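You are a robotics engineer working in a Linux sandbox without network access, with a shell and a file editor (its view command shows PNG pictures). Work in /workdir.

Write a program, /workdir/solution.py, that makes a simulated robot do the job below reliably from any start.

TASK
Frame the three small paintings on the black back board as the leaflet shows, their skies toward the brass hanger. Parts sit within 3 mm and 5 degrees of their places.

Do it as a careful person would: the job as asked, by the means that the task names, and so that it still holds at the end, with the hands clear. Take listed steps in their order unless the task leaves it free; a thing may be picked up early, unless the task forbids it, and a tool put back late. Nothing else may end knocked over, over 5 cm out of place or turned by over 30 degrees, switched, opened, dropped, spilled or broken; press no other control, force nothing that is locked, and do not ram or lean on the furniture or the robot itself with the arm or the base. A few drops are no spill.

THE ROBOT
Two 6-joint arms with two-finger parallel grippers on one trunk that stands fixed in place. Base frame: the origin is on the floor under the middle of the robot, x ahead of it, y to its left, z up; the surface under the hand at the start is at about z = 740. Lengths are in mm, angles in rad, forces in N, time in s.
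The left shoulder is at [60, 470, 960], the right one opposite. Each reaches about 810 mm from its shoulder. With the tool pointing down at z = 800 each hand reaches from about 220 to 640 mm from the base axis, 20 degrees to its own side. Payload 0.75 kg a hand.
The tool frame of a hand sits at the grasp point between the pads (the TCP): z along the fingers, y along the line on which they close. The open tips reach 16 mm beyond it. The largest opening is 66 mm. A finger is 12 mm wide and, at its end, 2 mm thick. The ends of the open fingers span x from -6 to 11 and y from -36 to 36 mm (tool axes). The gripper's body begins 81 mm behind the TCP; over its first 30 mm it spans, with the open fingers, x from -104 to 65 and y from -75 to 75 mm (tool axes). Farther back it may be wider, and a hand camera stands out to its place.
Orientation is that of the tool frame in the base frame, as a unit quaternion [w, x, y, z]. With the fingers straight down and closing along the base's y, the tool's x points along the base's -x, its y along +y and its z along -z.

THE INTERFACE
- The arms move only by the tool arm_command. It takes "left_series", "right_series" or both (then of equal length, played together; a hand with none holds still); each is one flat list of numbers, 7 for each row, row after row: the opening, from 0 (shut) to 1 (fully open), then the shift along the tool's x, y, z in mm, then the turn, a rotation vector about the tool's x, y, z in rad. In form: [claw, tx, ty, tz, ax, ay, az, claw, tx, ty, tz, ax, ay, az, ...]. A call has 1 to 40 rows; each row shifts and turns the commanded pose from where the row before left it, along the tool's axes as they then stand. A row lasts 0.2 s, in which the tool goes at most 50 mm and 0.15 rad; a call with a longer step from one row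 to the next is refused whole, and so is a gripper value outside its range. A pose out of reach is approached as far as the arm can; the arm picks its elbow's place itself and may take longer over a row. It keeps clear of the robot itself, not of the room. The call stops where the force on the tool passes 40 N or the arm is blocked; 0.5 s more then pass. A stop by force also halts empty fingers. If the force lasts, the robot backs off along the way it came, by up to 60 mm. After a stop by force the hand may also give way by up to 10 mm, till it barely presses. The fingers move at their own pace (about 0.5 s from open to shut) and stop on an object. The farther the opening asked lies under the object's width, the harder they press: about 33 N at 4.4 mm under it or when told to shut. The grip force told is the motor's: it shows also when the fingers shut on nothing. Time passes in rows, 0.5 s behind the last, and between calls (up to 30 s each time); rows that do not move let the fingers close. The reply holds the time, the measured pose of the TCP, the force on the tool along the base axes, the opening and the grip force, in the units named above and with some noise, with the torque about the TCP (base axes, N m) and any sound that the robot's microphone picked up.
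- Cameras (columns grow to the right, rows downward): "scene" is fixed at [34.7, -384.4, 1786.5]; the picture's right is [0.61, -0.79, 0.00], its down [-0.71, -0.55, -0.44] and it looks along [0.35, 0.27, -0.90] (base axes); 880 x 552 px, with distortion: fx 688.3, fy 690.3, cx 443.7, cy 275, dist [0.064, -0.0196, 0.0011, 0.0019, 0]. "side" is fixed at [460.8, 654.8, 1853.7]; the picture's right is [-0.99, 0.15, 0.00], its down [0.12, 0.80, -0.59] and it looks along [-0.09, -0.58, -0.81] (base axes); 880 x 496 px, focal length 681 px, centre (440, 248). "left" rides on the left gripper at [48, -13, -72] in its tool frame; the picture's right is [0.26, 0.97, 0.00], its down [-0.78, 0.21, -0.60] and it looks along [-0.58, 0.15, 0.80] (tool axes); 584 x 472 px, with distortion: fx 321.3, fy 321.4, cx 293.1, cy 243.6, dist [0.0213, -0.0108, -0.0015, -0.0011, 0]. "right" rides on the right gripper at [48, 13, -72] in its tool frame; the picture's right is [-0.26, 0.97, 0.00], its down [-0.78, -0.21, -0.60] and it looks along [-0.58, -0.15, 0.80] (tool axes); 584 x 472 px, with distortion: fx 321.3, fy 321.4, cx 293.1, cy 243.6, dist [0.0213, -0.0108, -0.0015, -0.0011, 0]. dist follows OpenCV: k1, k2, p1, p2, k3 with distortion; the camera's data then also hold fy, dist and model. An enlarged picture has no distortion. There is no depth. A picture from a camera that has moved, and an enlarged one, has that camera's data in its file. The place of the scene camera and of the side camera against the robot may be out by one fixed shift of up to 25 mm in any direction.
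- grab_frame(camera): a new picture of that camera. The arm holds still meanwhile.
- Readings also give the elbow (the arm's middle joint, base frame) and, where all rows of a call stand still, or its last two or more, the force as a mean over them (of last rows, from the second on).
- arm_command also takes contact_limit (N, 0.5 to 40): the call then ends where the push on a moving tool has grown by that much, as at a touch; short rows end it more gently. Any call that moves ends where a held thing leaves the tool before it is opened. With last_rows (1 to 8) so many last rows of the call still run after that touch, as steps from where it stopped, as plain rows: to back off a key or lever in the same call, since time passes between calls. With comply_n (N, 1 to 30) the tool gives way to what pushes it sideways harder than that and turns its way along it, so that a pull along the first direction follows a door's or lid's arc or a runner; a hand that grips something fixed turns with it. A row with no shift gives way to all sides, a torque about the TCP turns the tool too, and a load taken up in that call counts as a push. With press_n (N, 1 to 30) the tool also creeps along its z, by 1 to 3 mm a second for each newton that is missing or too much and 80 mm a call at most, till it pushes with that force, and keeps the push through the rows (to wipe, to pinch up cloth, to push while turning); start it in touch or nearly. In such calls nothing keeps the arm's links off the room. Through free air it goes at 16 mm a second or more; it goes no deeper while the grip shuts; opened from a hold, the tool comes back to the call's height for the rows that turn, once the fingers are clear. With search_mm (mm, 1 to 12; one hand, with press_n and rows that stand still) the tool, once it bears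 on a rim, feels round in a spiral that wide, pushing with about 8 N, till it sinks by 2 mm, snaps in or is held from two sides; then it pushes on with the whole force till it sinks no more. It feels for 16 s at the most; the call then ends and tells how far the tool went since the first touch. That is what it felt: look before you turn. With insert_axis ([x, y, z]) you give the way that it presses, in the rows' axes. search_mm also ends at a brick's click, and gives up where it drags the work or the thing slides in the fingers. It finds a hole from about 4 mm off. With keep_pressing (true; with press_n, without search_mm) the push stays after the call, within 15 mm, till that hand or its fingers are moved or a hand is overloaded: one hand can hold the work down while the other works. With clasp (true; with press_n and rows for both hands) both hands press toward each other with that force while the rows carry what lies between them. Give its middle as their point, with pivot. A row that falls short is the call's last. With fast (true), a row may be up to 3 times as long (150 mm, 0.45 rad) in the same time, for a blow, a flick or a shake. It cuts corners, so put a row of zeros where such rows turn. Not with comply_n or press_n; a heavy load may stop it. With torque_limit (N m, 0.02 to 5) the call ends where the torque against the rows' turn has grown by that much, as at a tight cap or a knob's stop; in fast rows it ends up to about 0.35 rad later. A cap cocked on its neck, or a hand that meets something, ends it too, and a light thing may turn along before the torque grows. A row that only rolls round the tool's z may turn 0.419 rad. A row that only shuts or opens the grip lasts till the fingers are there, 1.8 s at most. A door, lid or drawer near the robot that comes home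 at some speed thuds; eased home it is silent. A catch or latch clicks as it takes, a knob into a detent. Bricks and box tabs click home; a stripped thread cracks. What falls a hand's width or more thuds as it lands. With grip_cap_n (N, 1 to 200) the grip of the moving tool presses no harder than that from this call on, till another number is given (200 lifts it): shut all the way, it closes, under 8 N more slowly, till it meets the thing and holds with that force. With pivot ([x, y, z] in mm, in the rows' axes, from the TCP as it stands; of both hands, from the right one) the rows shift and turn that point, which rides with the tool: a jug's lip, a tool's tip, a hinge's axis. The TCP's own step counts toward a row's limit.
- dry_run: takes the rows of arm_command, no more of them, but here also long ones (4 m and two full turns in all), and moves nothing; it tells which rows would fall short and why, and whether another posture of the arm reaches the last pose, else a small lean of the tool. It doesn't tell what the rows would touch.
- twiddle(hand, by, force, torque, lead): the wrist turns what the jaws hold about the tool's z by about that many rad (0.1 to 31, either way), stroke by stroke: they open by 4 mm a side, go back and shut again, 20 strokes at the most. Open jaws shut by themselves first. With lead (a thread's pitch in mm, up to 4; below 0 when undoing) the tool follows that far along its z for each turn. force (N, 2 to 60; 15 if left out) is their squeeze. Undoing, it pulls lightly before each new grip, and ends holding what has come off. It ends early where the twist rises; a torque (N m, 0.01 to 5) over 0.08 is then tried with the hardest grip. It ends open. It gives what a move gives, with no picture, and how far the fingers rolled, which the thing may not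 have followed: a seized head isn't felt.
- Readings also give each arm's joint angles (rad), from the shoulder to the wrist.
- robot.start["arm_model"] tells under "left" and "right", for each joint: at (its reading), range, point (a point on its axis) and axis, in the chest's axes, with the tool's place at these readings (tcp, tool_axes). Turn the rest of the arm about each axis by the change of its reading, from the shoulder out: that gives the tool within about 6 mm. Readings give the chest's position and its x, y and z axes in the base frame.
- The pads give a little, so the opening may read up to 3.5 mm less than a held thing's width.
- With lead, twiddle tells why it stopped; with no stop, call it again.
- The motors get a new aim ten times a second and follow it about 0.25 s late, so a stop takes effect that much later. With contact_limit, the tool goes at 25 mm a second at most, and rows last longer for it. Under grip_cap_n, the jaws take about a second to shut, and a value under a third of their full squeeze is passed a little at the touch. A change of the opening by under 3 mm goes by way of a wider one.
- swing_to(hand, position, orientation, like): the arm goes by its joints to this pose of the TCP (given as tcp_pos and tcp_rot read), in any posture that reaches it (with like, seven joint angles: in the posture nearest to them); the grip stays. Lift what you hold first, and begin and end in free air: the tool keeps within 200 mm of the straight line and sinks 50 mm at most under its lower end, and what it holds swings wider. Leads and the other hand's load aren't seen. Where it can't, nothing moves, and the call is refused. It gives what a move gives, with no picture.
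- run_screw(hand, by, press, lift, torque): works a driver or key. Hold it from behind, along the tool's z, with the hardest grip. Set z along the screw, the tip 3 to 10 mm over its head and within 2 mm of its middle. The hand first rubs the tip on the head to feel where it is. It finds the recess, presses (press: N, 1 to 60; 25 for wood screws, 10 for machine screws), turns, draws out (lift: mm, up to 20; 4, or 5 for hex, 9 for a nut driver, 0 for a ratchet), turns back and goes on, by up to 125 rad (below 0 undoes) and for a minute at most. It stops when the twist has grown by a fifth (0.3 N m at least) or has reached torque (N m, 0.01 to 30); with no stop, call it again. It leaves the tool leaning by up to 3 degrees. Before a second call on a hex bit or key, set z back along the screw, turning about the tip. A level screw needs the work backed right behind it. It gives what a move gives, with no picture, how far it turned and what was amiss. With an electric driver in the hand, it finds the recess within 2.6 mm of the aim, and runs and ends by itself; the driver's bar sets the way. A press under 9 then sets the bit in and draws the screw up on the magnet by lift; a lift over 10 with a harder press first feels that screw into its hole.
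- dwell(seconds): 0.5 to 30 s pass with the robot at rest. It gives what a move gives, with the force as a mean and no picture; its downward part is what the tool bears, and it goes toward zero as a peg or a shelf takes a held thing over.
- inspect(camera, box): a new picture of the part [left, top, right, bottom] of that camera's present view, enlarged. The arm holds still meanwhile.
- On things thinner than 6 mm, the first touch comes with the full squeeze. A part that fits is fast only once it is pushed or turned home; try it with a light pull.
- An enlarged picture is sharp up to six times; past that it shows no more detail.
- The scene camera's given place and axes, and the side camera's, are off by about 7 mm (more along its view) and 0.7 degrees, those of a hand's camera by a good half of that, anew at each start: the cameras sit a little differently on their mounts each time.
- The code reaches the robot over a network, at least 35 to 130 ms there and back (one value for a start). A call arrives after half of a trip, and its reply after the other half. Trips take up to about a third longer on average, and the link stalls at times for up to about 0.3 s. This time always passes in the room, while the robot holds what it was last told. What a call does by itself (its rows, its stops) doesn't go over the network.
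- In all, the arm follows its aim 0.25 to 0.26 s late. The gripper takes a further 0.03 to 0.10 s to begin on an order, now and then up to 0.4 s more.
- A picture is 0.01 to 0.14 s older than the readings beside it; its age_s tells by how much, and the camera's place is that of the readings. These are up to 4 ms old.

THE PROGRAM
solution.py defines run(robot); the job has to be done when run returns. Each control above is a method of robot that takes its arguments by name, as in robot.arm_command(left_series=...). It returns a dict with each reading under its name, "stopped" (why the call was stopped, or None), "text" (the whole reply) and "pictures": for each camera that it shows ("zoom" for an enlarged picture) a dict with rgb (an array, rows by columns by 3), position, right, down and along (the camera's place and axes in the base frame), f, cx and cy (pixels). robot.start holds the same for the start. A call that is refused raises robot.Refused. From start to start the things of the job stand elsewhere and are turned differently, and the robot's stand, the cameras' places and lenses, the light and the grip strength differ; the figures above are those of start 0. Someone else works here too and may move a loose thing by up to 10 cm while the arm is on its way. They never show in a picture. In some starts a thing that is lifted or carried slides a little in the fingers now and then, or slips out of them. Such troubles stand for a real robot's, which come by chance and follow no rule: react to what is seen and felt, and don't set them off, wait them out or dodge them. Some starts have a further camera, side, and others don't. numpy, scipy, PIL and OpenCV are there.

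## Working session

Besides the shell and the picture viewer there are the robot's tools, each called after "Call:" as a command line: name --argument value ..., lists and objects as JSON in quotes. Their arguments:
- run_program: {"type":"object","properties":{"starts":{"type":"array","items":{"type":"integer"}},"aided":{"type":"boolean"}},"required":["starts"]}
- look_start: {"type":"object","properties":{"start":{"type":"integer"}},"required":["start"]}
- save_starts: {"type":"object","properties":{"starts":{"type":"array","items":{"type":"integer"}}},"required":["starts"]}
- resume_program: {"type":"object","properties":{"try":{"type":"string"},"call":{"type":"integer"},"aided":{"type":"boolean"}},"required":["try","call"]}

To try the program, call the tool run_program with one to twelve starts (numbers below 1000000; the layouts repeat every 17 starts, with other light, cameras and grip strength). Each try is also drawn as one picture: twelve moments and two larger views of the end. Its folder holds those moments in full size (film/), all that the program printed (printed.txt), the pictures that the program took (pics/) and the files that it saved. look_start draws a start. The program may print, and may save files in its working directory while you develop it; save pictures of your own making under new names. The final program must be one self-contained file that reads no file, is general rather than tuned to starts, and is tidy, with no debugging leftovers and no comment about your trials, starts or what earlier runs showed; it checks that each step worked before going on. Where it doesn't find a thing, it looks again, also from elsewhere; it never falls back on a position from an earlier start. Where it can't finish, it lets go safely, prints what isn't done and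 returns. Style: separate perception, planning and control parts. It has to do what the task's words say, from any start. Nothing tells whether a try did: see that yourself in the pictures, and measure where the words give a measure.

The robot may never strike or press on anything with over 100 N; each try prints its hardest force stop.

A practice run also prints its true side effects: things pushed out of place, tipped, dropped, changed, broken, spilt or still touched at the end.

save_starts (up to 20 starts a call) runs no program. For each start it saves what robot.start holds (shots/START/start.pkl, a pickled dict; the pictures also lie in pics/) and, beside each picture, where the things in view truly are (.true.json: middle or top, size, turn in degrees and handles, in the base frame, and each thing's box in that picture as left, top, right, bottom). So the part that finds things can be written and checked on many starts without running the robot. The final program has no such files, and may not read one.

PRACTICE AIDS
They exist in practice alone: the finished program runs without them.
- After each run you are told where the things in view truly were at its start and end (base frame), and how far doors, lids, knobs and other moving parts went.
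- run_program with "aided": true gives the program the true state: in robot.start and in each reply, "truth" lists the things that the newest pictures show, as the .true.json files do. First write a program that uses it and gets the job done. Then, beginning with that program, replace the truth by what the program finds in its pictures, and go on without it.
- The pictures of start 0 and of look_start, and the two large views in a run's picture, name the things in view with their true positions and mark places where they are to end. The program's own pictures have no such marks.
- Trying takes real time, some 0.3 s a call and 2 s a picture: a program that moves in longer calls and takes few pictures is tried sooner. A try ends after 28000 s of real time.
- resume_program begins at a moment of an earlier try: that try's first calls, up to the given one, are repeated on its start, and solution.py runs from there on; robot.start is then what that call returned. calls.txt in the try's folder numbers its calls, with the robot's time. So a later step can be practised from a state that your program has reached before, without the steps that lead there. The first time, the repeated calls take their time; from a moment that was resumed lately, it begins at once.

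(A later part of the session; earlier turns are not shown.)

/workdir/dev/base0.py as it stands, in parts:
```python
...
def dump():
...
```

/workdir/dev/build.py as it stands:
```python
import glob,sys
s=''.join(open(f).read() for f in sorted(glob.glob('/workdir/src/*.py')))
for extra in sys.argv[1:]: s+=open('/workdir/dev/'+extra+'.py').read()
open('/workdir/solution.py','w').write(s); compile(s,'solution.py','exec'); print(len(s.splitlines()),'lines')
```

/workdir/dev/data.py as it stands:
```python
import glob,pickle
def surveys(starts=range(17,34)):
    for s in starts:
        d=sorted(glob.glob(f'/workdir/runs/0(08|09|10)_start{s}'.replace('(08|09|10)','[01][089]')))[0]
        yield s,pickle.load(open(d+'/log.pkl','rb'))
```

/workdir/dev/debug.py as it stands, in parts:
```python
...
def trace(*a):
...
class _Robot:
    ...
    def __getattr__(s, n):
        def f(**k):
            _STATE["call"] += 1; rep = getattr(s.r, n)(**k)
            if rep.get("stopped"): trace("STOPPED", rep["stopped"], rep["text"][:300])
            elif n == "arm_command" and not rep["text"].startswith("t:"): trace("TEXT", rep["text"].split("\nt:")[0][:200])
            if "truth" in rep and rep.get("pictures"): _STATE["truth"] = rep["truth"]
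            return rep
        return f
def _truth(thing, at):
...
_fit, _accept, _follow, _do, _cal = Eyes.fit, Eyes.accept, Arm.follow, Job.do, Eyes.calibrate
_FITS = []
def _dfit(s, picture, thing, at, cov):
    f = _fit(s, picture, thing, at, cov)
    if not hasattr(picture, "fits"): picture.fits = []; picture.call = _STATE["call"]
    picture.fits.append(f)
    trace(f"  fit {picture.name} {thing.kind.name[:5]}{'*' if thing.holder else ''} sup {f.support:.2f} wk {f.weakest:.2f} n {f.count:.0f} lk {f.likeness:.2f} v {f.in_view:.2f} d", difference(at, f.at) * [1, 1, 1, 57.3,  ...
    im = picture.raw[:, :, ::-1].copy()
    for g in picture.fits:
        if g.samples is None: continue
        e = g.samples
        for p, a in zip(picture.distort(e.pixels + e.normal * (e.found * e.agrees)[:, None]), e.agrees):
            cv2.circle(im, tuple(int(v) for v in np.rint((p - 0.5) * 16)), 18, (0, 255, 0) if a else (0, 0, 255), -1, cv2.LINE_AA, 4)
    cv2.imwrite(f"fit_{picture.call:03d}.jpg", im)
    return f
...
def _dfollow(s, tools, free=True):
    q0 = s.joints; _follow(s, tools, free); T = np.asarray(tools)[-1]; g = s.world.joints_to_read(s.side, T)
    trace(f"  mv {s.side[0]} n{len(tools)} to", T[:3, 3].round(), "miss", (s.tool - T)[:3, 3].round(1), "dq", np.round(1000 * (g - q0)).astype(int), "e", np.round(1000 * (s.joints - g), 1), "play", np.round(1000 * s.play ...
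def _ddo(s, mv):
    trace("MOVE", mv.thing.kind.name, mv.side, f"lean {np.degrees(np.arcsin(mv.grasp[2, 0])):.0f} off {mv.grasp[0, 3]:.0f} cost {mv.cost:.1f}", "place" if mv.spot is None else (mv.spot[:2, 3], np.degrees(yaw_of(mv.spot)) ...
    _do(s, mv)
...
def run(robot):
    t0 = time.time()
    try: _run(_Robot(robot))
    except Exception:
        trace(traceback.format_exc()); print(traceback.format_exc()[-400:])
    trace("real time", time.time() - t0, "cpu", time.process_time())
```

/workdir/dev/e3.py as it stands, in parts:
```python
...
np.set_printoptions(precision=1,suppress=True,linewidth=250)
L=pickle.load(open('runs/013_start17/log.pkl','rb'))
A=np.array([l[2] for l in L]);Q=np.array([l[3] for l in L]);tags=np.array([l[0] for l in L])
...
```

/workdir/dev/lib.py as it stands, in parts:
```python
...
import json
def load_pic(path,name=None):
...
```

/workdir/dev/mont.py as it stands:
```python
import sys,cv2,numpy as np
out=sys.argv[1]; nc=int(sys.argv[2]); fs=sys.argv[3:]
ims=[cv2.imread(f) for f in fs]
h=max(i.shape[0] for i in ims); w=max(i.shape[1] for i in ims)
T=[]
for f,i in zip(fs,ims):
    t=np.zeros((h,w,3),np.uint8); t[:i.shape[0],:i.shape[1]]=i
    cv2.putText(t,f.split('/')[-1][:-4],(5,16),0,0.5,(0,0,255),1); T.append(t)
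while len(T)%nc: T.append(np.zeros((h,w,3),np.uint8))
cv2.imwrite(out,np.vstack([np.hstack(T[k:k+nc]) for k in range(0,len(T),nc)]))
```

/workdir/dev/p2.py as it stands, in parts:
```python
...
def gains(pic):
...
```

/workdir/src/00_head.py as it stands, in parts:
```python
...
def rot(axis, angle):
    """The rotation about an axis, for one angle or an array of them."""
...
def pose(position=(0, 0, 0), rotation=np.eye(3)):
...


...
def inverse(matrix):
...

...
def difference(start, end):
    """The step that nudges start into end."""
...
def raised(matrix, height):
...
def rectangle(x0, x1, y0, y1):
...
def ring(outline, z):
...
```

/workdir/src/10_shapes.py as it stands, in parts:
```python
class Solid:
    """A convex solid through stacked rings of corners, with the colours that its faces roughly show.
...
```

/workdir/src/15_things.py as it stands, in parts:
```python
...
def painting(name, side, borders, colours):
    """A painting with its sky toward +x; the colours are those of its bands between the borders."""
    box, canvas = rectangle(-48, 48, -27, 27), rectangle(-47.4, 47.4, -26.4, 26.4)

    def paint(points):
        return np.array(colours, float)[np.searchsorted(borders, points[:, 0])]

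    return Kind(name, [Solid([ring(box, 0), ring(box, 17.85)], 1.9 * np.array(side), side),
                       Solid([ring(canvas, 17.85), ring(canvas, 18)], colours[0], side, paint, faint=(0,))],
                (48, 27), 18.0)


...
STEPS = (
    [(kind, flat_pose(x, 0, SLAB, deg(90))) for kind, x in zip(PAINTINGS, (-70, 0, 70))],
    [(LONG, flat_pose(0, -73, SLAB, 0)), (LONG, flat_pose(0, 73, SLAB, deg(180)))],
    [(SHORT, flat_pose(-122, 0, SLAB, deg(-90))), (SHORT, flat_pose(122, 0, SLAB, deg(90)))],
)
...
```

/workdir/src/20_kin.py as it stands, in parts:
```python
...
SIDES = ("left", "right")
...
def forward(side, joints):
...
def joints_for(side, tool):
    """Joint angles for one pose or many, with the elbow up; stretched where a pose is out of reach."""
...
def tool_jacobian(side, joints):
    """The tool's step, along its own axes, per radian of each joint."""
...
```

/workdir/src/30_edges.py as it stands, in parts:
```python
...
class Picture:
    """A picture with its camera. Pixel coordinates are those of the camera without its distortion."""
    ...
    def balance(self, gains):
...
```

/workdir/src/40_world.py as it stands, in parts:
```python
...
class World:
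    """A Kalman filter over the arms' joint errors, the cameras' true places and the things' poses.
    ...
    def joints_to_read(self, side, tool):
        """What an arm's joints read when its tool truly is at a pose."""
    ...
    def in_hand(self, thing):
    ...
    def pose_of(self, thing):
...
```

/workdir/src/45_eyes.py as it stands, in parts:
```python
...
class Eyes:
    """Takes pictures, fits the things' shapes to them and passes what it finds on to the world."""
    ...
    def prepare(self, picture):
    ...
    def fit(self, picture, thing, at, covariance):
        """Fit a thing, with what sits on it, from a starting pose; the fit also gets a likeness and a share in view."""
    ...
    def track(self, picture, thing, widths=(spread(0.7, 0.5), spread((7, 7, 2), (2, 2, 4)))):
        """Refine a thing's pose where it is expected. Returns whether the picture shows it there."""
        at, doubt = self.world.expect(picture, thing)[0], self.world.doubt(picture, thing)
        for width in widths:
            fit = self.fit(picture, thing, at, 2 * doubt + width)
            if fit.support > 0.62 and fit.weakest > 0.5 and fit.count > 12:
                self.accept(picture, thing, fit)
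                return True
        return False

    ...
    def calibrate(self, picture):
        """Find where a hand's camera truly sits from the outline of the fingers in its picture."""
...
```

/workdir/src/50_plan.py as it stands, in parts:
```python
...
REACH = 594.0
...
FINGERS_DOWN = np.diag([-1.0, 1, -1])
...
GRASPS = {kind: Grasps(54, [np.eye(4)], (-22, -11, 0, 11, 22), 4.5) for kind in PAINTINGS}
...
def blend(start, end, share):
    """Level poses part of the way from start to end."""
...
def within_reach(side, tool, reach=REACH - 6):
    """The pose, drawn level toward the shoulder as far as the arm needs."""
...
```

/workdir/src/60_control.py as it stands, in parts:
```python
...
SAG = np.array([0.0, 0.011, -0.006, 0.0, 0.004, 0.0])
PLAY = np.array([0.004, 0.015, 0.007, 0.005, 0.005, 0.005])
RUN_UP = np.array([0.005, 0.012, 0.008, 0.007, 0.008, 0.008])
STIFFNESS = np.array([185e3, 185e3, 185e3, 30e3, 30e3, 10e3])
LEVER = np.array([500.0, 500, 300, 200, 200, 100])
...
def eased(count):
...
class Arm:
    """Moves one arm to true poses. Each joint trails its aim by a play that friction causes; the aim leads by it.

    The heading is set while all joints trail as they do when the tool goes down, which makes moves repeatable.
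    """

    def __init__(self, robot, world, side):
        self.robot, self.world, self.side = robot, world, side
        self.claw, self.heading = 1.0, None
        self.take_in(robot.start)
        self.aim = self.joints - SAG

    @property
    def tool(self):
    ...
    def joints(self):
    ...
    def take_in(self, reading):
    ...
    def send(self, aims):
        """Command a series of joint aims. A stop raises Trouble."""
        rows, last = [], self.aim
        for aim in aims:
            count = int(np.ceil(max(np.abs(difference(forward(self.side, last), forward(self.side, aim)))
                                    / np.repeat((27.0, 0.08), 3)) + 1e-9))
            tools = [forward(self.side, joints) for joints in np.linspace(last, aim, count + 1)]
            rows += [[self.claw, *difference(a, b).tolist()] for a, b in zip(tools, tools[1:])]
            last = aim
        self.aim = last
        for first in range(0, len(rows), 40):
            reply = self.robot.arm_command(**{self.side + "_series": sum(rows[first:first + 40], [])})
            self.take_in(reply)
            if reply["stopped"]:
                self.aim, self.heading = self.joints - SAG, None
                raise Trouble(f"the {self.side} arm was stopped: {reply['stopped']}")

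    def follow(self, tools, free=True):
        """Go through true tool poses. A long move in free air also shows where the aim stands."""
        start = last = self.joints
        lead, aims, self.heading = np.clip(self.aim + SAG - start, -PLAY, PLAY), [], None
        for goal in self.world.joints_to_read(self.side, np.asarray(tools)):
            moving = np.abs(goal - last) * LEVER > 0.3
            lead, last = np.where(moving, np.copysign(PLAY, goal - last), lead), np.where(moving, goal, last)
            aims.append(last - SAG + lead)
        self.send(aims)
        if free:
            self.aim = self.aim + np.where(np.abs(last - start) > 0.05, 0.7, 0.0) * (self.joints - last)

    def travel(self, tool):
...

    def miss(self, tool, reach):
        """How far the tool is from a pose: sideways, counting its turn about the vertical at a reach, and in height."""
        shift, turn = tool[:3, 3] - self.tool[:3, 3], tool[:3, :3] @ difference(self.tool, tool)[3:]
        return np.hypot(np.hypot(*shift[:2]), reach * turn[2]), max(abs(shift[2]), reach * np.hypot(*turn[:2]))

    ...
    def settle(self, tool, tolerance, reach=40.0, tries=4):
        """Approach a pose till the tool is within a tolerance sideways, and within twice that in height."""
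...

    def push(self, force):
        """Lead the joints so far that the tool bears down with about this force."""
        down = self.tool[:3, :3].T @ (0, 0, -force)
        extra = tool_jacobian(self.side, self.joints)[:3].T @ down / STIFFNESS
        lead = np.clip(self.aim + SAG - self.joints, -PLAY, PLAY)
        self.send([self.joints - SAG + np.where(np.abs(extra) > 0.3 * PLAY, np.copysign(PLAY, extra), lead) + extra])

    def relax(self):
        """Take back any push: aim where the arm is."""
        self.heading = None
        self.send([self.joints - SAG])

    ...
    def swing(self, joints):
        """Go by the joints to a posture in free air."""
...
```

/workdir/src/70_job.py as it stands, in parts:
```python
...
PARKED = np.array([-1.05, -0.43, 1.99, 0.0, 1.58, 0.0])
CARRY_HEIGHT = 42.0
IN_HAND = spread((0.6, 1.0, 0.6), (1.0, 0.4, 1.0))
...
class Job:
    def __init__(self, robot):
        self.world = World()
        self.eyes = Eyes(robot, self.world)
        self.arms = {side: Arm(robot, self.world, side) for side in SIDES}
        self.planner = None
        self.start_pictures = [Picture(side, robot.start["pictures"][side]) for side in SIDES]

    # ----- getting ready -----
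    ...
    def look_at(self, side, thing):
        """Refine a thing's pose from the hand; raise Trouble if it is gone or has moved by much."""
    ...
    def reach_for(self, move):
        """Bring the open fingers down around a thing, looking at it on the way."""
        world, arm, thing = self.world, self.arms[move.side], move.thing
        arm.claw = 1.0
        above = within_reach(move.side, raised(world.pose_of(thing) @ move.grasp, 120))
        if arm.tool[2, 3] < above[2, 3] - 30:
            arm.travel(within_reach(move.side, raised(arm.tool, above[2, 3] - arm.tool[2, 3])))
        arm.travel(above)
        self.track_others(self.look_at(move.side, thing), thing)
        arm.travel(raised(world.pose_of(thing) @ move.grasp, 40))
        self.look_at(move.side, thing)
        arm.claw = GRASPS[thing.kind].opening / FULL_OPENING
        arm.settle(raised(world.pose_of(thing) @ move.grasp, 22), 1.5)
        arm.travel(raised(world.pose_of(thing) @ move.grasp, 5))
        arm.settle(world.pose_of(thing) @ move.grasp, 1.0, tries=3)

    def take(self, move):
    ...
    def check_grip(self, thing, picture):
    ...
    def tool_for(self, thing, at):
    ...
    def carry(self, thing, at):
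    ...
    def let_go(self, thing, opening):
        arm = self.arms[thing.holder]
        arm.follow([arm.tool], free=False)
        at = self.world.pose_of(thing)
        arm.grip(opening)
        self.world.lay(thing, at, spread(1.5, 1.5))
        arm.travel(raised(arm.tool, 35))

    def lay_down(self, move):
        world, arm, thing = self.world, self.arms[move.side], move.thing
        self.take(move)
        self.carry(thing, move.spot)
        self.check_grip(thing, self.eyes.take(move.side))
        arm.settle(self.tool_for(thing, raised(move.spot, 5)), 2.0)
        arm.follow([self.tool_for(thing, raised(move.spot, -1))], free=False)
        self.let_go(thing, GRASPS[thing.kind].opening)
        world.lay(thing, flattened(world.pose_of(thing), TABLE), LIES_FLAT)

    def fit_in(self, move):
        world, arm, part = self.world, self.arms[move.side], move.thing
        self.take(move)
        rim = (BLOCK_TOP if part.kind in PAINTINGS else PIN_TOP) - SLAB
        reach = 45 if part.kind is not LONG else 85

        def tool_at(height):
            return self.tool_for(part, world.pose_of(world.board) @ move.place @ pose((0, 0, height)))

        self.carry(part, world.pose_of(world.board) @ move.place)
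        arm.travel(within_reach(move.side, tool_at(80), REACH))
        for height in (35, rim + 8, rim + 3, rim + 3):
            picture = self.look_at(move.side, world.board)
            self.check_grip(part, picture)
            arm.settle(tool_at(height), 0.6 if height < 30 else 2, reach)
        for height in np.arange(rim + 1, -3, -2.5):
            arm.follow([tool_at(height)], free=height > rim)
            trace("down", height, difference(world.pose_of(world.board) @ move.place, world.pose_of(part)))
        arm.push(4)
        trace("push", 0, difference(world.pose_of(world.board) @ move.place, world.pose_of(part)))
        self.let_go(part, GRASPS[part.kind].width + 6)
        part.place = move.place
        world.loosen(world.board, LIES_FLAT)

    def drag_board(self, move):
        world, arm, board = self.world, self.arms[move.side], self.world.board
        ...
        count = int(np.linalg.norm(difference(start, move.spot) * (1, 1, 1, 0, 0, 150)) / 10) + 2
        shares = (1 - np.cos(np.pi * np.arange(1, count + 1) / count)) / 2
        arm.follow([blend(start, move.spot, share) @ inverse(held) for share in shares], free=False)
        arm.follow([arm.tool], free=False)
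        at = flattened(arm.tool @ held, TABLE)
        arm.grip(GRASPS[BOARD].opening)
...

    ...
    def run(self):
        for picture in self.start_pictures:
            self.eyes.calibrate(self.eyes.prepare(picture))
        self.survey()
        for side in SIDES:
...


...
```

```bash
cd /workdir && cat > dev/exp1.py <<'E'

import pickle
def run(robot):
    world = World(); arm = Arm(robot, world, "left"); log = []
    arm.travel(pose((400, 40, 850), rot("z", -0.3) @ FINGERS_DOWN))
    T = [forward("left", arm.aim)]
    def go(tag, poses):
        P = T + list(poses); T[0] = P[-1]
        rows = [np.where(np.abs(d) < 1e-7, 0, d) for d in (difference(a, b) for a, b in zip(P, P[1:]))]
        r = robot.arm_command(left_series=sum([[1.0, *d.tolist()] for d in rows], []))
        arm.take_in(r); log.append((tag, r["t"], joints_for("left", T[0]), arm.joints.copy(), r["left_contact_force"] + r["left_ft_torque"]))
    sh = lambda *v: pose(v) @ T[0]
    h = np.array([1, 1, 1, 1, -1, 1])
    for k in range(14):
        q = joints_for("left", T[0]); go("same", [forward("left", q - h * (2 * PLAY * a + RUN_UP * b)) for a, b in ((.5, .5), (1, 1), (1, 1), (0, 1), (0, .4), (0, .1), (0, 0))])
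    for k in range(14): go("hop", [sh(6, 5, 15), sh(6, 5, 15), sh(0, 0, 12), sh(0, 0, 6), sh(0, 0, 2), sh(0, 0, .5), sh(0, 0, 0)])
    for k in range(20):
        d = np.array([0.4, 0, 0]); go("hopx", [sh(*(d + v)) for v in ((6, 5, 15), (6, 5, 15), (0, 0, 12), (0, 0, 6), (0, 0, 2), (0, 0, .5), (0, 0, 0))])
    for k in range(30): go("down", [sh(0, 0, -1)])
    for k in range(30): go("y", [sh(0, -0.5, 0)])
    for k in range(30): go("x", [sh(0.5, 0, 0)])
    for k in range(30): go("yaw", [T[0] @ pose(rotation=rot("z", 0.001))])
    pickle.dump(log, open("log.pkl", "wb"))
E
python3 dev/build.py exp1
cat > dev/e4.py <<'E'
from lib import *
L=pickle.load(open(sys.argv[1]+'/log.pkl','rb'))
A=np.array([l[2] for l in L]);Q=np.array([l[3] for l in L]);tags=np.array([l[0] for l in L]);W=np.array([l[4] for l in L])
P=np.array([(forward('left',q)-forward('left',a))[:3,3] for q,a in zip(Q,A)])
tau=np.array([tool_jacobian('left',q).T@np.r_[forward('left',q)[:3,:3].T@w[:3]/1000,forward('left',q)[:3,:3].T@w[3:]] for q,w in zip(Q,W)])
rows=[(f'j{j}',1000*(Q-A)[:,j],4) for j in range(6)]+[('xyz'[j],P[:,j],14) for j in range(3)]
im=np.full((len(rows)*110,1500,3),255,np.uint8); n=len(L); sx=1460/n
for r,(nm,E,sc) in enumerate(rows):
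    y0=110*r+55+sc*np.median(E)
    for k in range(-40,40,5 if sc==4 else 1):
        y=int(y0-sc*k)
        if 110*r+3<y<110*r+107: cv2.line(im,(0,y),(1500,y),(0,0,0) if k==0 else (225,225,225))
    for i in range(n):
        p=(int(30+i*sx),int(y0-sc*E[i])); cv2.circle(im,p,2,(255,0,0),-1)
        if i and tags[i]==tags[i-1]: cv2.line(im,o,p,(255,0,0))
        else: cv2.line(im,(p[0]-4,0),(p[0]-4,2000),(0,0,255)); cv2.putText(im,tags[i],(p[0],12),0,0.5,(0,0,255))
        o=p
        if r<6 and len(sys.argv)>2: cv2.circle(im,(p[0],int(110*r+55-sc*(tau[i,r]-np.median(tau[:,r]))*(5,5,5,30,30,60)[r])),2,(0,160,0),-1)
    cv2.putText(im,nm,(0,110*r+40),0,0.6,(0,0,0))
cv2.imwrite('v/a.png',im)
E
```

```text
1603 lines
```

Call:
run_program --starts '[18]' --aided true

```text
start 18: the program ran to its end; ended at 189 s after 169 calls; force stops 0; side effects: none; picture: runs/017_start18/film.png
truly, at the start (base frame, mm): back board middle [498.0, -74.0, 750.0], turned -5.0 degrees; forest painting middle [579.0, 124.0, 749.0], turned -86.0 degrees; lake painting middle [332.0, 124.0, 749.0], turned 72.0 degrees; field painting middle [575.0, 284.0, 749.0], turned 54.0 degrees; long frame moulding middle [298.0, -64.0, 751.0], turned -99.0 degrees; long frame moulding middle [585.0, -449.0, 751.0], turned 2.0 degrees; short frame moulding middle [442.0, -237.0, 751.0], turned 17.0 degrees; short frame moulding middle [368.0, -341.0, 751.0], turned -10.0 degrees
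truly, at the end (base frame, mm): back board middle [498.0, -74.0, 750.0], turned -5.0 degrees; forest painting middle [579.0, 124.0, 749.0], turned -86.0 degrees; lake painting middle [332.0, 124.0, 749.0], turned 72.0 degrees; field painting middle [575.0, 284.0, 749.0], turned 54.0 degrees; long frame moulding middle [298.0, -64.0, 751.0], turned -99.0 degrees; long frame moulding middle [585.0, -449.0, 751.0], turned 2.0 degrees; short frame moulding middle [442.0, -237.0, 751.0], turned 17.0 degrees; short frame moulding middle [368.0, -341.0, 751.0], turned -10.0 degrees; leaflet middle [810.0, -90.0, 873.0], turned -88.0 degrees
```

```bash
cd /workdir && python3 dev/e4.py runs/017_start18 tau
```

```text
(no output)
```

View /workdir/v/a.png

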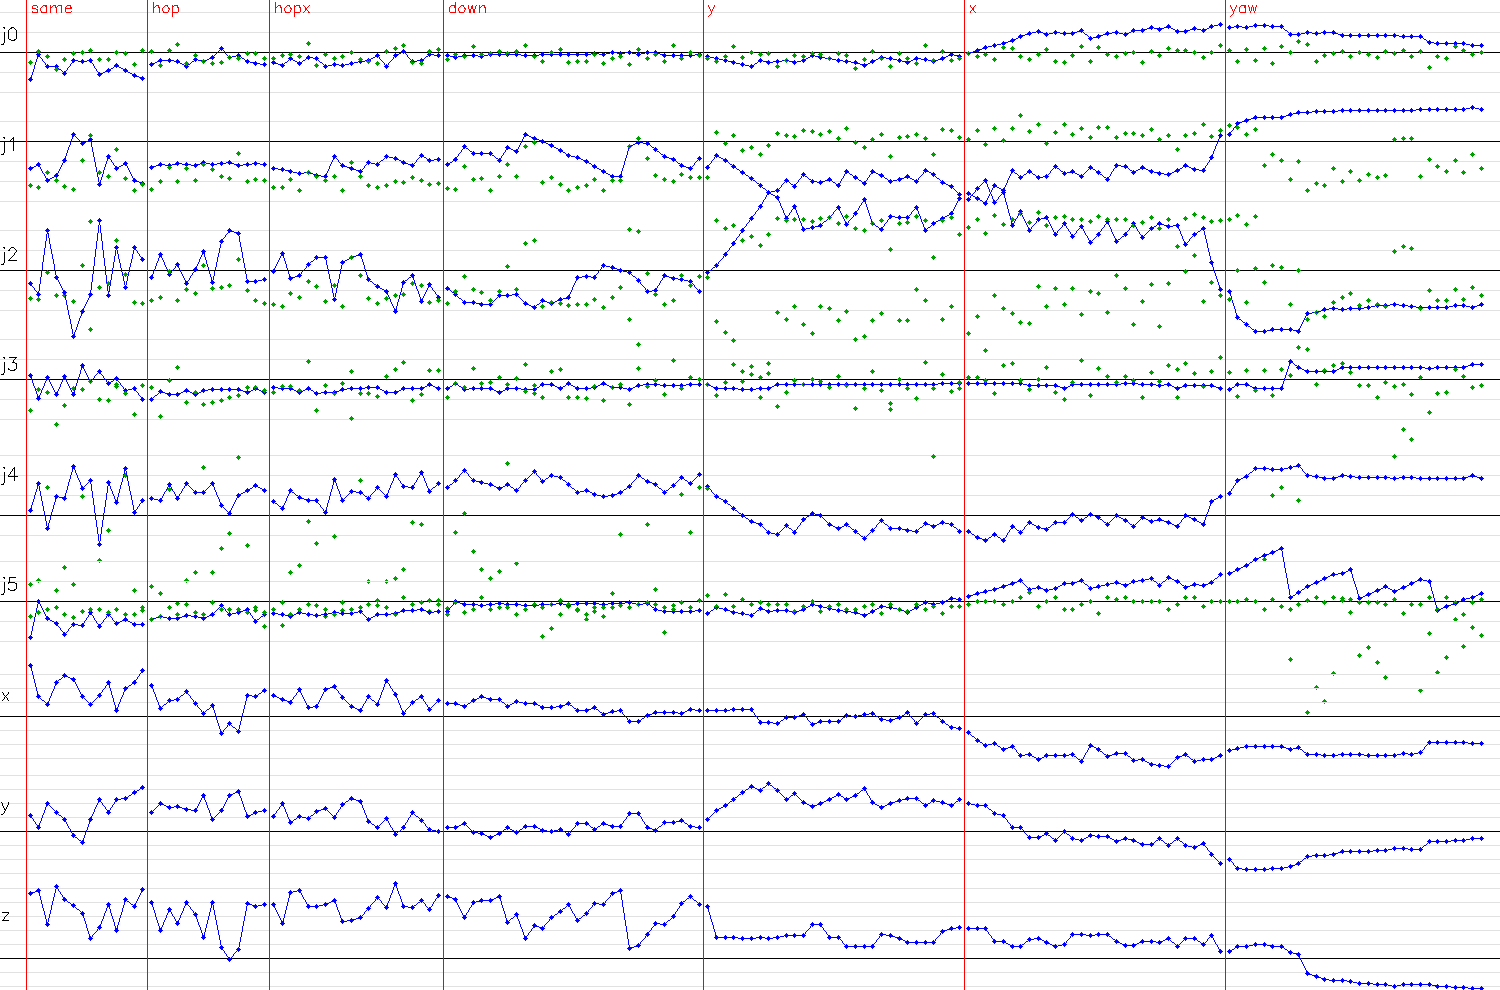

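```bash
cd /workdir
python3 - <<'E'
p='src/60_control.py'; s=open(p).read()
a=s.index("    def miss(self"); b=s.index("    def push(self")
s=s[:a]+'''    def nudge(self, shift, turn):
        """Move the aim by a small shift and turn, given along the base's axes."""
        goal = pose(self.tool[:3, 3] + shift, Rotation.from_rotvec(turn).as_matrix() @ self.tool[:3, :3])
        step = self.world.joints_to_read(self.side, goal) - self.joints
        self.send([self.aim + step / 2, self.aim + step])

    def creep(self, goal, held=np.eye(4), tolerance=1.0, reach=40.0, steps=30):
        """Bring a frame that rides with the tool down to a goal in small steps, mending its sideways miss on the way.

        Turns are weighed by how far they move a point at the reach. Returns False if something stops the descent.
        """
        lag = 0.0
        for _ in range(steps):
            at = self.tool @ held
            shift, turn = goal[:3, 3] - at[:3, 3], goal[:3, :3] @ difference(at, goal)[3:]
            turn *= reach * np.abs(turn) > tolerance * np.array([2.0, 2.0, 1.0])
            sideways = np.hypot(*shift[:2])
            if shift[2] > 3:
                self.follow([raised(goal, 6) @ inverse(held)], free=False)
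                self.follow([raised(goal, 2) @ inverse(held)], free=False)
                continue
            if sideways < tolerance and not turn.any() and shift[2] > -1:
                return True
            if lag > 8:
                return False
            drop = np.clip(-shift[2], 0, 2.5)
            self.nudge(np.r_[shift[:2] * min(0.7, 1.5 / sideways), -drop], np.clip(0.8 * turn, -0.02, 0.02))
            lag = max(lag + drop + (self.tool @ held)[2, 3] - at[2, 3], 0)
        return shift[2] > -1

'''+s[b:]
s=s.replace('''RUN_UP = np.array([0.005, 0.012, 0.008, 0.007, 0.008, 0.008])
''','')
s=s.replace('''the aim leads by it.

    The heading is set while all joints trail as they do when the tool goes down, which makes moves repeatable.
    """''','''the aim leads by it."""''')
s=s.replace("self.claw, self.heading = 1.0, None","self.claw = 1.0").replace("self.aim, self.heading = self.joints - SAG, None","self.aim = self.joints - SAG")
s=s.replace("lead, aims, self.heading = np.clip(self.aim + SAG - start, -PLAY, PLAY), [], None","lead, aims = np.clip(self.aim + SAG - start, -PLAY, PLAY), []").replace("        self.heading = None\n","")
open(p,'w').write(s)
E
cat > dev/exp1.py <<'E'

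def run(robot):
    np.set_printoptions(precision=1, suppress=True, linewidth=200); out = open("log.txt", "w")
    world = World(); arms = {s: Arm(robot, world, s) for s in SIDES}; g = np.random.default_rng(0)
    nd = Arm.nudge; hist = []
    def nudge(s, a, b):
        nd(s, a, b); e = err(T); hist.append(f"{np.hypot(*e[:2]):.1f}/{e[2]:.0f}/{e[5]:.0f}")
    Arm.nudge = nudge
    for side, other, y in (("left", "right", 1), ("right", "left", -1)):
        arms[other].swing(PARKED); arm = arms[side]
        for (x, yy, yaw, lean) in ((400, 40, -0.3, 0), (330, 200, 1.0, 0), (470, 0, -0.6, -0.35), (300, 0, 0.8, 0.1)):
            T = pose((x, y * yy, 830), rot("z", y * yaw) @ FINGERS_DOWN @ rot("y", lean))
            def err(T): return np.r_[arm.tool[:3, 3] - T[:3, 3], 1000 * T[:3, :3] @ difference(T, arm.tool)[3:]]
            arm.travel(raised(T, 40)); arm.travel(raised(T, 10)); print(side, x, yy, "travel", err(raised(T, 10)), file=out)
            for k in range(3):
                hist.clear(); ok = arm.creep(T, tolerance=0.5 if k < 2 else 0.8, reach=85); print("   ", ok, " ".join(hist), file=out)
                T = pose(np.r_[g.uniform(-1.0, 1.0, 2), -1] if k == 0 else (0, 0, -12)) @ T
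            arm.travel(raised(T, 100))
E
python3 dev/build.py exp1
```

```text
1585 lines
```

Call:
run_program --starts '[18]' --aided true

```text
start 18: the program ran to its end; ended at 323 s after 268 calls; force stops 0; side effects: none; picture: runs/018_start18/film.png
truly, at the start (base frame, mm): back board middle [498.0, -74.0, 750.0], turned -5.0 degrees; forest painting middle [579.0, 124.0, 749.0], turned -86.0 degrees; lake painting middle [332.0, 124.0, 749.0], turned 72.0 degrees; field painting middle [575.0, 284.0, 749.0], turned 54.0 degrees; long frame moulding middle [298.0, -64.0, 751.0], turned -99.0 degrees; long frame moulding middle [585.0, -449.0, 751.0], turned 2.0 degrees; short frame moulding middle [442.0, -237.0, 751.0], turned 17.0 degrees; short frame moulding middle [368.0, -341.0, 751.0], turned -10.0 degrees
truly, at the end (base frame, mm): back board middle [498.0, -74.0, 750.0], turned -5.0 degrees; forest painting middle [579.0, 124.0, 749.0], turned -86.0 degrees; lake painting middle [332.0, 124.0, 749.0], turned 72.0 degrees; field painting middle [575.0, 284.0, 749.0], turned 54.0 degrees; long frame moulding middle [298.0, -64.0, 751.0], turned -99.0 degrees; long frame moulding middle [585.0, -449.0, 751.0], turned 2.0 degrees; short frame moulding middle [442.0, -237.0, 751.0], turned 17.0 degrees; short frame moulding middle [368.0, -341.0, 751.0], turned -10.0 degrees
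```

```bash
cd /workdir && cat runs/018_start18/log.txt
```

```text
left 400 40 travel [-3.4 -2.2 -2.1 -1.1  4.8 -5.7]
    True 4.0/7/-9 3.6/4/-7 2.6/-0/-4 2.3/-1/-4 1.1/-1/-4 0.3/-1/-2
    True 
    True 0.8/11/-1 1.1/6/3 0.9/5/5 0.8/3/5 1.4/2/5 1.3/-1/5 0.7/-3/5
left 330 200 travel [-1.7 -0.  -1.9 -3.8  3.6  5.5]
    True 1.7/5/5 1.3/2/7 2.2/-2/8 1.7/-2/6 0.2/-1/-7 0.5/-1/-6 0.6/-1/-6 0.7/-1/-6 0.7/-1/-6 0.7/-1/-6 0.9/-1/-7 0.9/-2/-3 0.9/-2/-2 1.0/-2/-2 0.9/-2/-1 0.8/-3/-1 0.9/-2/1 1.0/-2/1 0.9/-2/1 0.4/-3/1
    True 1.2/-2/1 1.4/-2/1 1.4/-2/1 0.7/-1/1 0.3/-1/1
    True 0.5/11/1 1.7/9/-1 0.7/7/1 0.4/5/1 0.6/1/2 0.6/-1/1
left 470 0 travel [ 3.   1.1 -2.   5.2 -2.6  4.9]
    True 3.4/5/5 3.2/2/7 1.0/-1/7 0.8/-2/3 0.8/-2/4 0.5/-4/2 1.8/-4/4 0.1/-1/3
    True 1.0/-0/3 1.0/-1/2 1.0/-1/2 1.2/-1/2 1.0/-1/2 0.5/-1/2 0.5/-1/2
    True 0.5/9/2 0.5/7/0 0.2/7/-0 0.0/5/-1 0.1/2/-2 0.1/-0/-1
left 300 0 travel [ 0.4 -1.7  0.5 -5.8 -4.2 -2.1]
    True 0.4/7/-6 0.5/5/1 1.1/3/3 0.6/1/3 1.2/-1/3 1.6/-3/3 0.4/-3/3
    True 0.9/-2/3 0.9/-2/3 0.8/-2/3 0.8/-2/3 0.7/-2/3 1.2/-2/2 1.2/-2/2 1.2/-2/2 1.4/-3/2 1.0/-1/-2 1.3/-1/-1 0.4/-3/-1
    True 0.4/7/-2 0.6/5/-3 0.4/3/-2 1.0/2/-1 1.6/1/-0 0.8/-1/-0 1.0/-3/-0 1.1/-3/-0 2.5/-3/-1 0.5/-3/-0
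right 400 40 travel [ 0.5 -0.1 -1.3 -4.3  3.4 -6.5]
    True 0.6/5/-6 1.4/2/1 1.8/-1/1 1.4/-2/1 1.7/-2/3 1.6/-3/3 3.0/2/-9 2.3/-5/-3 1.1/-3/-3 1.1/-2/-3 0.3/-2/-3
    False 0.7/1/-5 0.6/1/-5 0.8/1/-5 0.8/1/-5 1.2/1/-5 1.6/1/-5 1.4/1/-7
    True 0.3/9/-7 0.4/9/-7 0.4/7/-7 0.6/7/-6 1.2/6/-7 1.3/2/-8 1.3/1/-8 1.0/-1/-9 0.9/-1/-9 1.1/-1/-9 1.5/-1/-7 1.5/-1/-7 0.5/-3/-7
right 330 200 travel [ 0.3 -1.5  0.5 -2.7 -0.2  5.9]
    True 1.8/7/6 2.1/4/6 1.1/2/3 0.9/1/5 1.0/0/5 0.8/-1/6 0.8/-1/6 0.9/-1/6 0.6/-1/5 0.6/-1/6 1.0/-2/6 0.9/-2/6 0.8/-3/1 0.7/-3/-1 0.6/-3/-1 1.7/-1/1 1.8/-3/1 0.5/-3/-1 0.6/-3/-1 0.7/-3/2 0.6/-3/2 0.6/-3/2 0.2/-3/2
    True 1.1/-2/2 0.7/-2/2 1.1/-2/1 1.1/-2/1 1.0/-2/1 0.9/-2/-0 0.9/-2/2 1.5/-3/2 0.7/1/1 1.7/1/-1 2.5/1/-1 0.1/-1/-1
    True 0.8/10/-1 0.5/8/-1 0.5/6/-3 0.2/3/-3 0.8/0/-3
right 470 0 travel [ -0.9  -4.2  -4.3 -15.1   5.   -2.5]
    True 3.4/2/-6 3.7/-0/-7 3.1/-2/-10 1.8/-1/-1 1.1/-0/-1 0.9/-0/-1 0.4/-1/1
    True 2.0/-2/2 2.4/-8/2 0.5/0/-4
    True 0.5/10/-7 1.6/8/-7 2.0/8/-6 0.4/3/-6 0.7/3/-6 0.6/2/-5 0.9/1/-6 0.3/-1/-5
right 300 0 travel [ 1.2  0.1  0.9  2.3 -5.2  6.1]
    True 1.7/8/4 1.7/5/2 1.6/3/2 1.0/1/4 1.2/-3/3 1.9/-0/-4 2.2/-0/-4 2.1/-0/-4 0.4/1/-5 1.8/3/-5 1.9/3/-5 1.5/0/-5 0.4/-2/-7 1.0/-2/-5 1.0/-2/-5 0.9/-2/-5 1.2/0/-5 1.3/0/-5 1.2/0/-5 0.7/-2/-5 0.7/-2/-5 0.7/-2/-5 0.7/-2/-5 0.4/-1/-5
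    True 1.5/1/-3 1.5/1/-3 0.7/0/-3 0.4/-1/-0
    True 1.2/10/-1 1.5/10/-1 1.6/8/-3 1.8/7/-5 1.8/3/-3 1.1/1/-3 1.4/-0/-5 2.2/0/-5 0.7/-2/-5
```

```bash
cd /workdir && python3 - <<'E'
p='src/70_job.py'; s=open(p).read()
s=s.replace("CARRY_HEIGHT = 42.0","CARRY_HEIGHT = 55.0")
s=s.replace('''        self.eyes = Eyes(robot, self.world)
        self.arms = {side: Arm(robot, self.world, side) for side in SIDES}
''','''        self.arms = {side: Arm(robot, self.world, side) for side in SIDES}
        self.eyes = Eyes(robot, self.world)
''').replace('''        self.start_pictures = [Picture(side, robot.start["pictures"][side]) for side in SIDES]
''','').replace('''        for picture in self.start_pictures:
            self.eyes.calibrate(self.eyes.prepare(picture))
''','')
s=s.replace('''        arm.settle(raised(world.pose_of(thing) @ move.grasp, 22), 1.5)
        arm.travel(raised(world.pose_of(thing) @ move.grasp, 5))
        arm.settle(world.pose_of(thing) @ move.grasp, 1.0, tries=3)
''','''        grasp = world.pose_of(thing) @ move.grasp
        arm.travel(raised(grasp, 24))
        arm.creep(raised(grasp, 16), tolerance=2.0, steps=8)
        arm.creep(grasp, tolerance=1.5, steps=12)
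''')
s=s.replace('''        arm.follow([arm.tool], free=False)
        at = self.world.pose_of(thing)''','''        arm.relax()
        at = self.world.pose_of(thing)''')
s=s.replace('''        arm.settle(self.tool_for(thing, raised(move.spot, 5)), 2.0)
        arm.follow([self.tool_for(thing, raised(move.spot, -1))], free=False)
''','''        arm.travel(self.tool_for(thing, raised(move.spot, 9)))
        arm.creep(raised(move.spot, -1), world.in_hand(thing), 4.0, 150)
''')
a=s.index("        def tool_at(height):"); b=s.index("        self.let_go(part, GRASPS[part.kind].width + 6)")
s=s[:a]+'''        def place_at(height):
            return world.pose_of(world.board) @ move.place @ pose((0, 0, height))

        def look():
            self.check_grip(part, self.look_at(move.side, world.board))

        self.carry(part, place_at(0))
        for height in (80, 35, rim + 12):
            arm.travel(within_reach(move.side, self.tool_for(part, place_at(height)), REACH))
            look()
        arm.creep(place_at(rim + 5), world.in_hand(part), 0.8, reach, 12)
        look()
        arm.creep(place_at(rim + 3), world.in_hand(part), 0.7, reach, 12)
        trace("down", 0, difference(place_at(0), world.pose_of(part)))
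        arm.creep(place_at(0), world.in_hand(part), 1.5, reach)
        trace("down", 1, difference(place_at(0), world.pose_of(part)))
        arm.push(4)
        trace("push", 0, difference(place_at(0), world.pose_of(part)))
        look()
        trace("push", 1, difference(place_at(0), world.pose_of(part)))
'''+s[b:]
s=s.replace('''        shares = (1 - np.cos(np.pi * np.arange(1, count + 1) / count)) / 2
        arm.follow([blend(start, move.spot, share) @ inverse(held) for share in shares], free=False)
        arm.follow([arm.tool], free=False)
''','''        arm.follow([blend(start, move.spot, share) @ inverse(held) for share in eased(count)], free=False)
        arm.relax()
''')
open(p,'w').write(s)
p='src/45_eyes.py'; s=open(p).read()
s=s.replace("fit.support > 0.62 and fit.weakest > 0.5 and fit.count > 12","fit.support > 0.62 and fit.weakest > (0.3 if thing.holder else 0.5) and fit.count > 12")
open(p,'w').write(s)
p='dev/debug.py'; s=open(p).read()
s=s.replace(''', "play", np.round(1000 * s.play).astype(int))''',')')
s=s.replace('''def _ddo(''','''_creep, _nudge = Arm.creep, Arm.nudge
def _dcreep(s, goal, held=np.eye(4), *a, **k):
    hist = []
    def note():
        e = difference(goal, s.tool @ held); v = goal[:3, :3] @ e[:3] if goal[2, 2] < 0.99 else e[:3]
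        hist.append(f"{v[0]:.1f},{v[1]:.1f},{v[2]:.1f}/{1000 * e[5]:.0f}")
    def nudge(a, b): _nudge(s, a, b); note()
    note(); s.nudge = nudge
    try: ok = _creep(s, goal, held, *a, **k)
    finally: del s.nudge
    trace("  creep", ok, len(hist) - 1, "z", goal[2, 3].round(), " ".join(hist)); return ok
Arm.creep = _dcreep
def _ddo(''')
open(p,'w').write(s)
E
python3 dev/build.py debug
```

```text
1646 lines
```

Call:
run_program --starts '[17]' --aided true

```text
start 17: the program ran to its end; ended at 178 s after 85 calls; force stops 0; side effects: tri forest is still touched; picture: runs/019_start17/film.png
truly, at the start (base frame, mm): back board middle [433.0, -134.0, 750.0], turned -70.0 degrees; forest painting middle [433.0, 148.0, 749.0], turned -90.0 degrees; lake painting middle [300.0, 201.0, 749.0], turned 118.0 degrees; field painting middle [579.0, 125.0, 749.0], turned -167.0 degrees; long frame moulding middle [258.0, -86.0, 751.0], turned -94.0 degrees; long frame moulding middle [384.0, -575.0, 751.0], turned 48.0 degrees; short frame moulding middle [495.0, -343.0, 751.0], turned 3.0 degrees; short frame moulding middle [459.0, -397.0, 751.0], turned 4.0 degrees
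truly, at the end (base frame, mm): back board middle [406.0, -69.0, 750.0], turned -90.0 degrees; forest painting middle [395.0, -2.0, 798.0], turned -90.0 degrees; lake painting middle [300.0, 201.0, 749.0], turned 118.0 degrees; field painting middle [579.0, 125.0, 749.0], turned -167.0 degrees; long frame moulding middle [258.0, -86.0, 751.0], turned -94.0 degrees; long frame moulding middle [384.0, -575.0, 751.0], turned 48.0 degrees; short frame moulding middle [495.0, -343.0, 751.0], turned 3.0 degrees; short frame moulding middle [459.0, -397.0, 751.0], turned 4.0 degrees; leaflet middle [769.0, -97.0, 873.0], turned -88.0 degrees; grooved ledge middle [335.0, -815.0, 748.0], turned -88.0 degrees; square collar middle [425.0, -750.0, 753.0], turned -97.0 degrees; square collar middle [425.0, -815.0, 753.0], turned -83.0 degrees; easel post middle [525.0, -775.0, 851.0], turned -90.0 degrees
ine 1520, in fit_in
    look()
    ~~~~^^
  File "solution.py", line 1515, in look
    self.check_grip(part, self.look_at(move.side, world.board))
    ~~~~~~~~~~~~~~~^^^^^^^^^^^^^^^^^^^^^^^^^^^^^^^^^^^^^^^^^^^^
  File "solution.py", line 1476, in check_grip
    raise Trouble(f"the {thing.kind.name} is not in the hand as it was")
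<run_path>.Trouble: the forest painting is not in the hand as it was
```

```bash
cd /workdir && cat > dev/lg.sh <<'E'
#!/bin/bash
# lg.sh RUNNUMBER FROM [TO]
awk -F'[][]' -v a=$2 -v b=${3:-99999} '$2+0>=a && $2+0<=b' /workdir/runs/$1_*/log.txt | sed -e 's/  */ /g' -e 's/\[ /[/g' | cut -c1-${W:-200}
E
chmod +x dev/lg.sh; dev/lg.sh 019 58 | grep -v " mv "; python3 dev/mont.py v/a.png 2 $(ls runs/019_start17/fit_*.jpg | tail -2)
```

```text
[65] fit left fores sup 0.59 wk 0.51 n 12 lk 0.71 v 0.95 d [-1.32 0.43 0.57 0.02 0.09 -0.07]
[65] fit left fores sup 0.63 wk 0.51 n 12 lk 0.71 v 0.95 d [-1.28 0.43 0.97 0.02 -0.01 -0.09]
[65] surprise 1 sd [1.62 1.14 0.15 0.05 0.05 0.24] err [-4.8 1.1 -0. 0. -0. 0.5]
[67] fit left fores sup 0.73 wk 0.63 n 31 lk 0.67 v 0.96 d [-0.25 -0.05 -0.16 -0. -0.27 -0.11]
[67] surprise 1 sd [1.59 1.11 0.14 0.05 0.05 0.23] err [-4.9 1.1 -0. 0. -0. 0.5]
[71] creep True 3 z 776.0 -1.5,-1.9,8.4/-4 -1.2,-2.0,5.3/-4 -1.4,-1.6,2.7/-4 -0.8,-0.1,0.1/-4
[77] creep True 6 z 760.0 -0.8,-0.1,16.1/-4 -0.8,0.2,12.9/-4 -1.6,0.9,8.7/-4 -2.2,1.3,5.4/-4 0.0,0.3,2.1/-4 0.8,-0.2,1.7/-4 0.8,-0.2,0.1/-4
[79] fit left fores* sup 0.64 wk 0.64 n 87 lk 0.61 v 0.92 d [0.79 -0.01 2.21 0.42 -2.47 -0.68]
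[79] surprise 36 sd [0.19 0.21 0.33 0.58 0.19 0.14] err [-4.7 1. 1.5 -0. -1.8 0.2]
[83] fit left back sup 0.99 wk 0.95 n 122 lk 0.95 v 0.26 d [-0.59 -1.28 -0.47 -0.03 0.2 -0.06]
[83] surprise 2 sd [0.86 1.07 0.15 0.05 0.05 0.23] err [-0.1 -3.8 -0. -0. 0. 0.1]
[83] fit left fores* sup 0.69 wk 0.70 n 89 lk 0.62 v 0.92 d [-1.11 0.05 -1.45 0.02 1.71 0.42]
[83] surprise 49 sd [0.21 0.22 0.39 0.74 0.2 0.13] err [-4.7 0.3 1. -0.1 1.8 0.1]
[85] fit left back sup 0.99 wk 0.97 n 100 lk 0.95 v 0.23 d [-0.33 -0.07 -0.61 0.09 -0.1 0.07]
[85] surprise 2 sd [0.82 1.04 0.15 0.05 0.05 0.22] err [-0.3 -4. -0. -0. 0. 0.1]
[85] fit left fores* sup 0.57 wk 0.55 n 71 lk 0.69 v 0.92 d [-0.06 -0.01 -0.03 -0.21 0.3 0.04]
[85] fit left fores* sup 0.58 wk 0.56 n 72 lk 0.68 v 0.92 d [-0.11 -0.02 -0.11 -0.28 0.44 0.07]
[85] Traceback (most recent call last):
[85] real time 160.8682312965393 cpu 12.368805608
```

View /workdir/v/a.png

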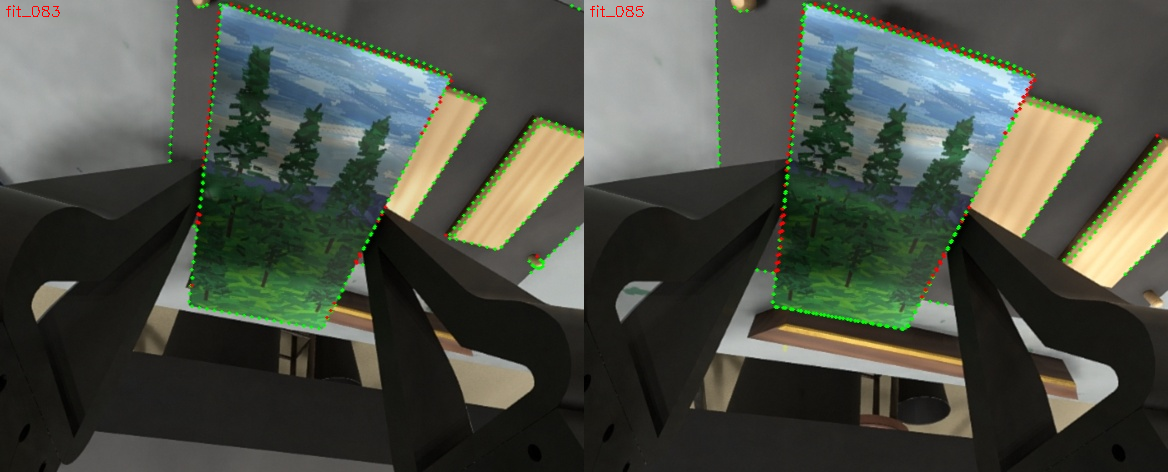

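```bash
cd /workdir && df -h /workdir | tail -1 && python3 - <<'E'
p='src/15_things.py'; s=open(p).read()
s=s.replace("box, canvas = rectangle(-48, 48, -27, 27), rectangle(-47.4, 47.4, -26.4, 26.4)","foot, canvas = rectangle(-48, 48, -27, 27), rectangle(-47.85, 47.85, -26.85, 26.85)")
s=s.replace('''[Solid([ring(box, 0), ring(box, 17.85)], 1.9 * np.array(side), side),
                       Solid([ring(canvas, 17.85), ring(canvas, 18)], colours[0], side, paint, faint=(0,))],
                (48, 27), 18.0)''','''[Solid([ring(foot, 0), ring(canvas, 18)], colours[0], side, paint)], (48, 27), 18.0)''')
open(p,'w').write(s)
p='dev/debug.py'; s=open(p).read()
s=s.replace('''            if "truth" in rep and rep.get("pictures"): _STATE["truth"] = rep["truth"]
''','''            if "truth" in rep and rep.get("pictures"): _STATE["truth"] = rep["truth"]
            if rep.get("pictures"): _STATE["pic"] += 1
''')
s=s.replace('''    f = _fit(s, picture, thing, at, cov)
    if not hasattr(picture, "fits"): picture.fits = []; picture.call = _STATE["call"]
''','''    if not hasattr(picture, "fits"): picture.fits = []; picture.call = _STATE["call"]; _snap(s, picture)
    f = _fit(s, picture, thing, at, cov)
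''')
s=s.replace('''_FITS = []
''','''_SNAPS = {}
def _snap(eyes, picture):
    w = eyes.world; places = [p for step in STEPS for _, p in step]
    _SNAPS[_STATE["call"]] = dict(k=getattr(picture, "k", _STATE["pic"]), name=picture.name, gains=dict(eyes.gains), value=list(w.value.values()), cov=np.float32(w.covariance), joints=dict(w.read_joints), opening=dict(w.opening), truth=_STATE["truth"],
        things=[(t.known, t.holder, None if t.place is None else [p is t.place for p in places].index(True)) for t in w.things])
_prep = Eyes.prepare
def _dprep(s, picture):
    picture.k = _STATE["pic"]; picture = _prep(s, picture); _snap(s, picture); return picture
Eyes.prepare = _dprep
''')
s=s.replace('''    trace("real time"''','''    pickle.dump(_SNAPS, open("snaps.pkl", "wb"))
    trace("real time"''')
s=s.replace("print(traceback.format_exc()[-400:])","print(traceback.format_exc()[-120:])")
open(p,'w').write(s)
E
cat >> dev/lib.py <<'E'
def run_dir(n): return glob.glob(f'/workdir/runs/{n}_*')[0] if '_' not in str(n) else f'/workdir/runs/{n}'
_SN={}
def snaps(run):
    if run not in _SN: _SN[run]=pickle.load(open(run_dir(run)+'/snaps.pkl','rb'))
    return _SN[run]
def replay(run,call):
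    d=run_dir(run); sn=snaps(run)[call]; w=World(); places=[p for step in STEPS for _,p in step]
    for k,v in zip(list(w.value),sn['value']): w.value[k]=v
    w.covariance=np.float64(sn['cov']); w.read_joints=dict(sn['joints']); w.opening=dict(sn['opening'])
    for t,(k,h,p) in zip(w.things,sn['things']): t.known,t.holder,t.place=k,h,None if p is None else places[p]
    e=Eyes.__new__(Eyes); e.world=w; e.gains=dict(sn['gains']); e.close_up=lambda p,*a:p
    f=[x for x in sorted(glob.glob(d+'/pics/*.png'),key=lambda x:int(x.split('/')[-1].split('_')[0])) if '/000_' not in x][sn['k']-1]
    p=load_pic(f,sn['name']); p.balance(e.gains[p.name]); return e,w,p
E
python3 dev/build.py debug
```

```text
/dev/vda        252G  2.4G   79G   3% /
1654 lines
```

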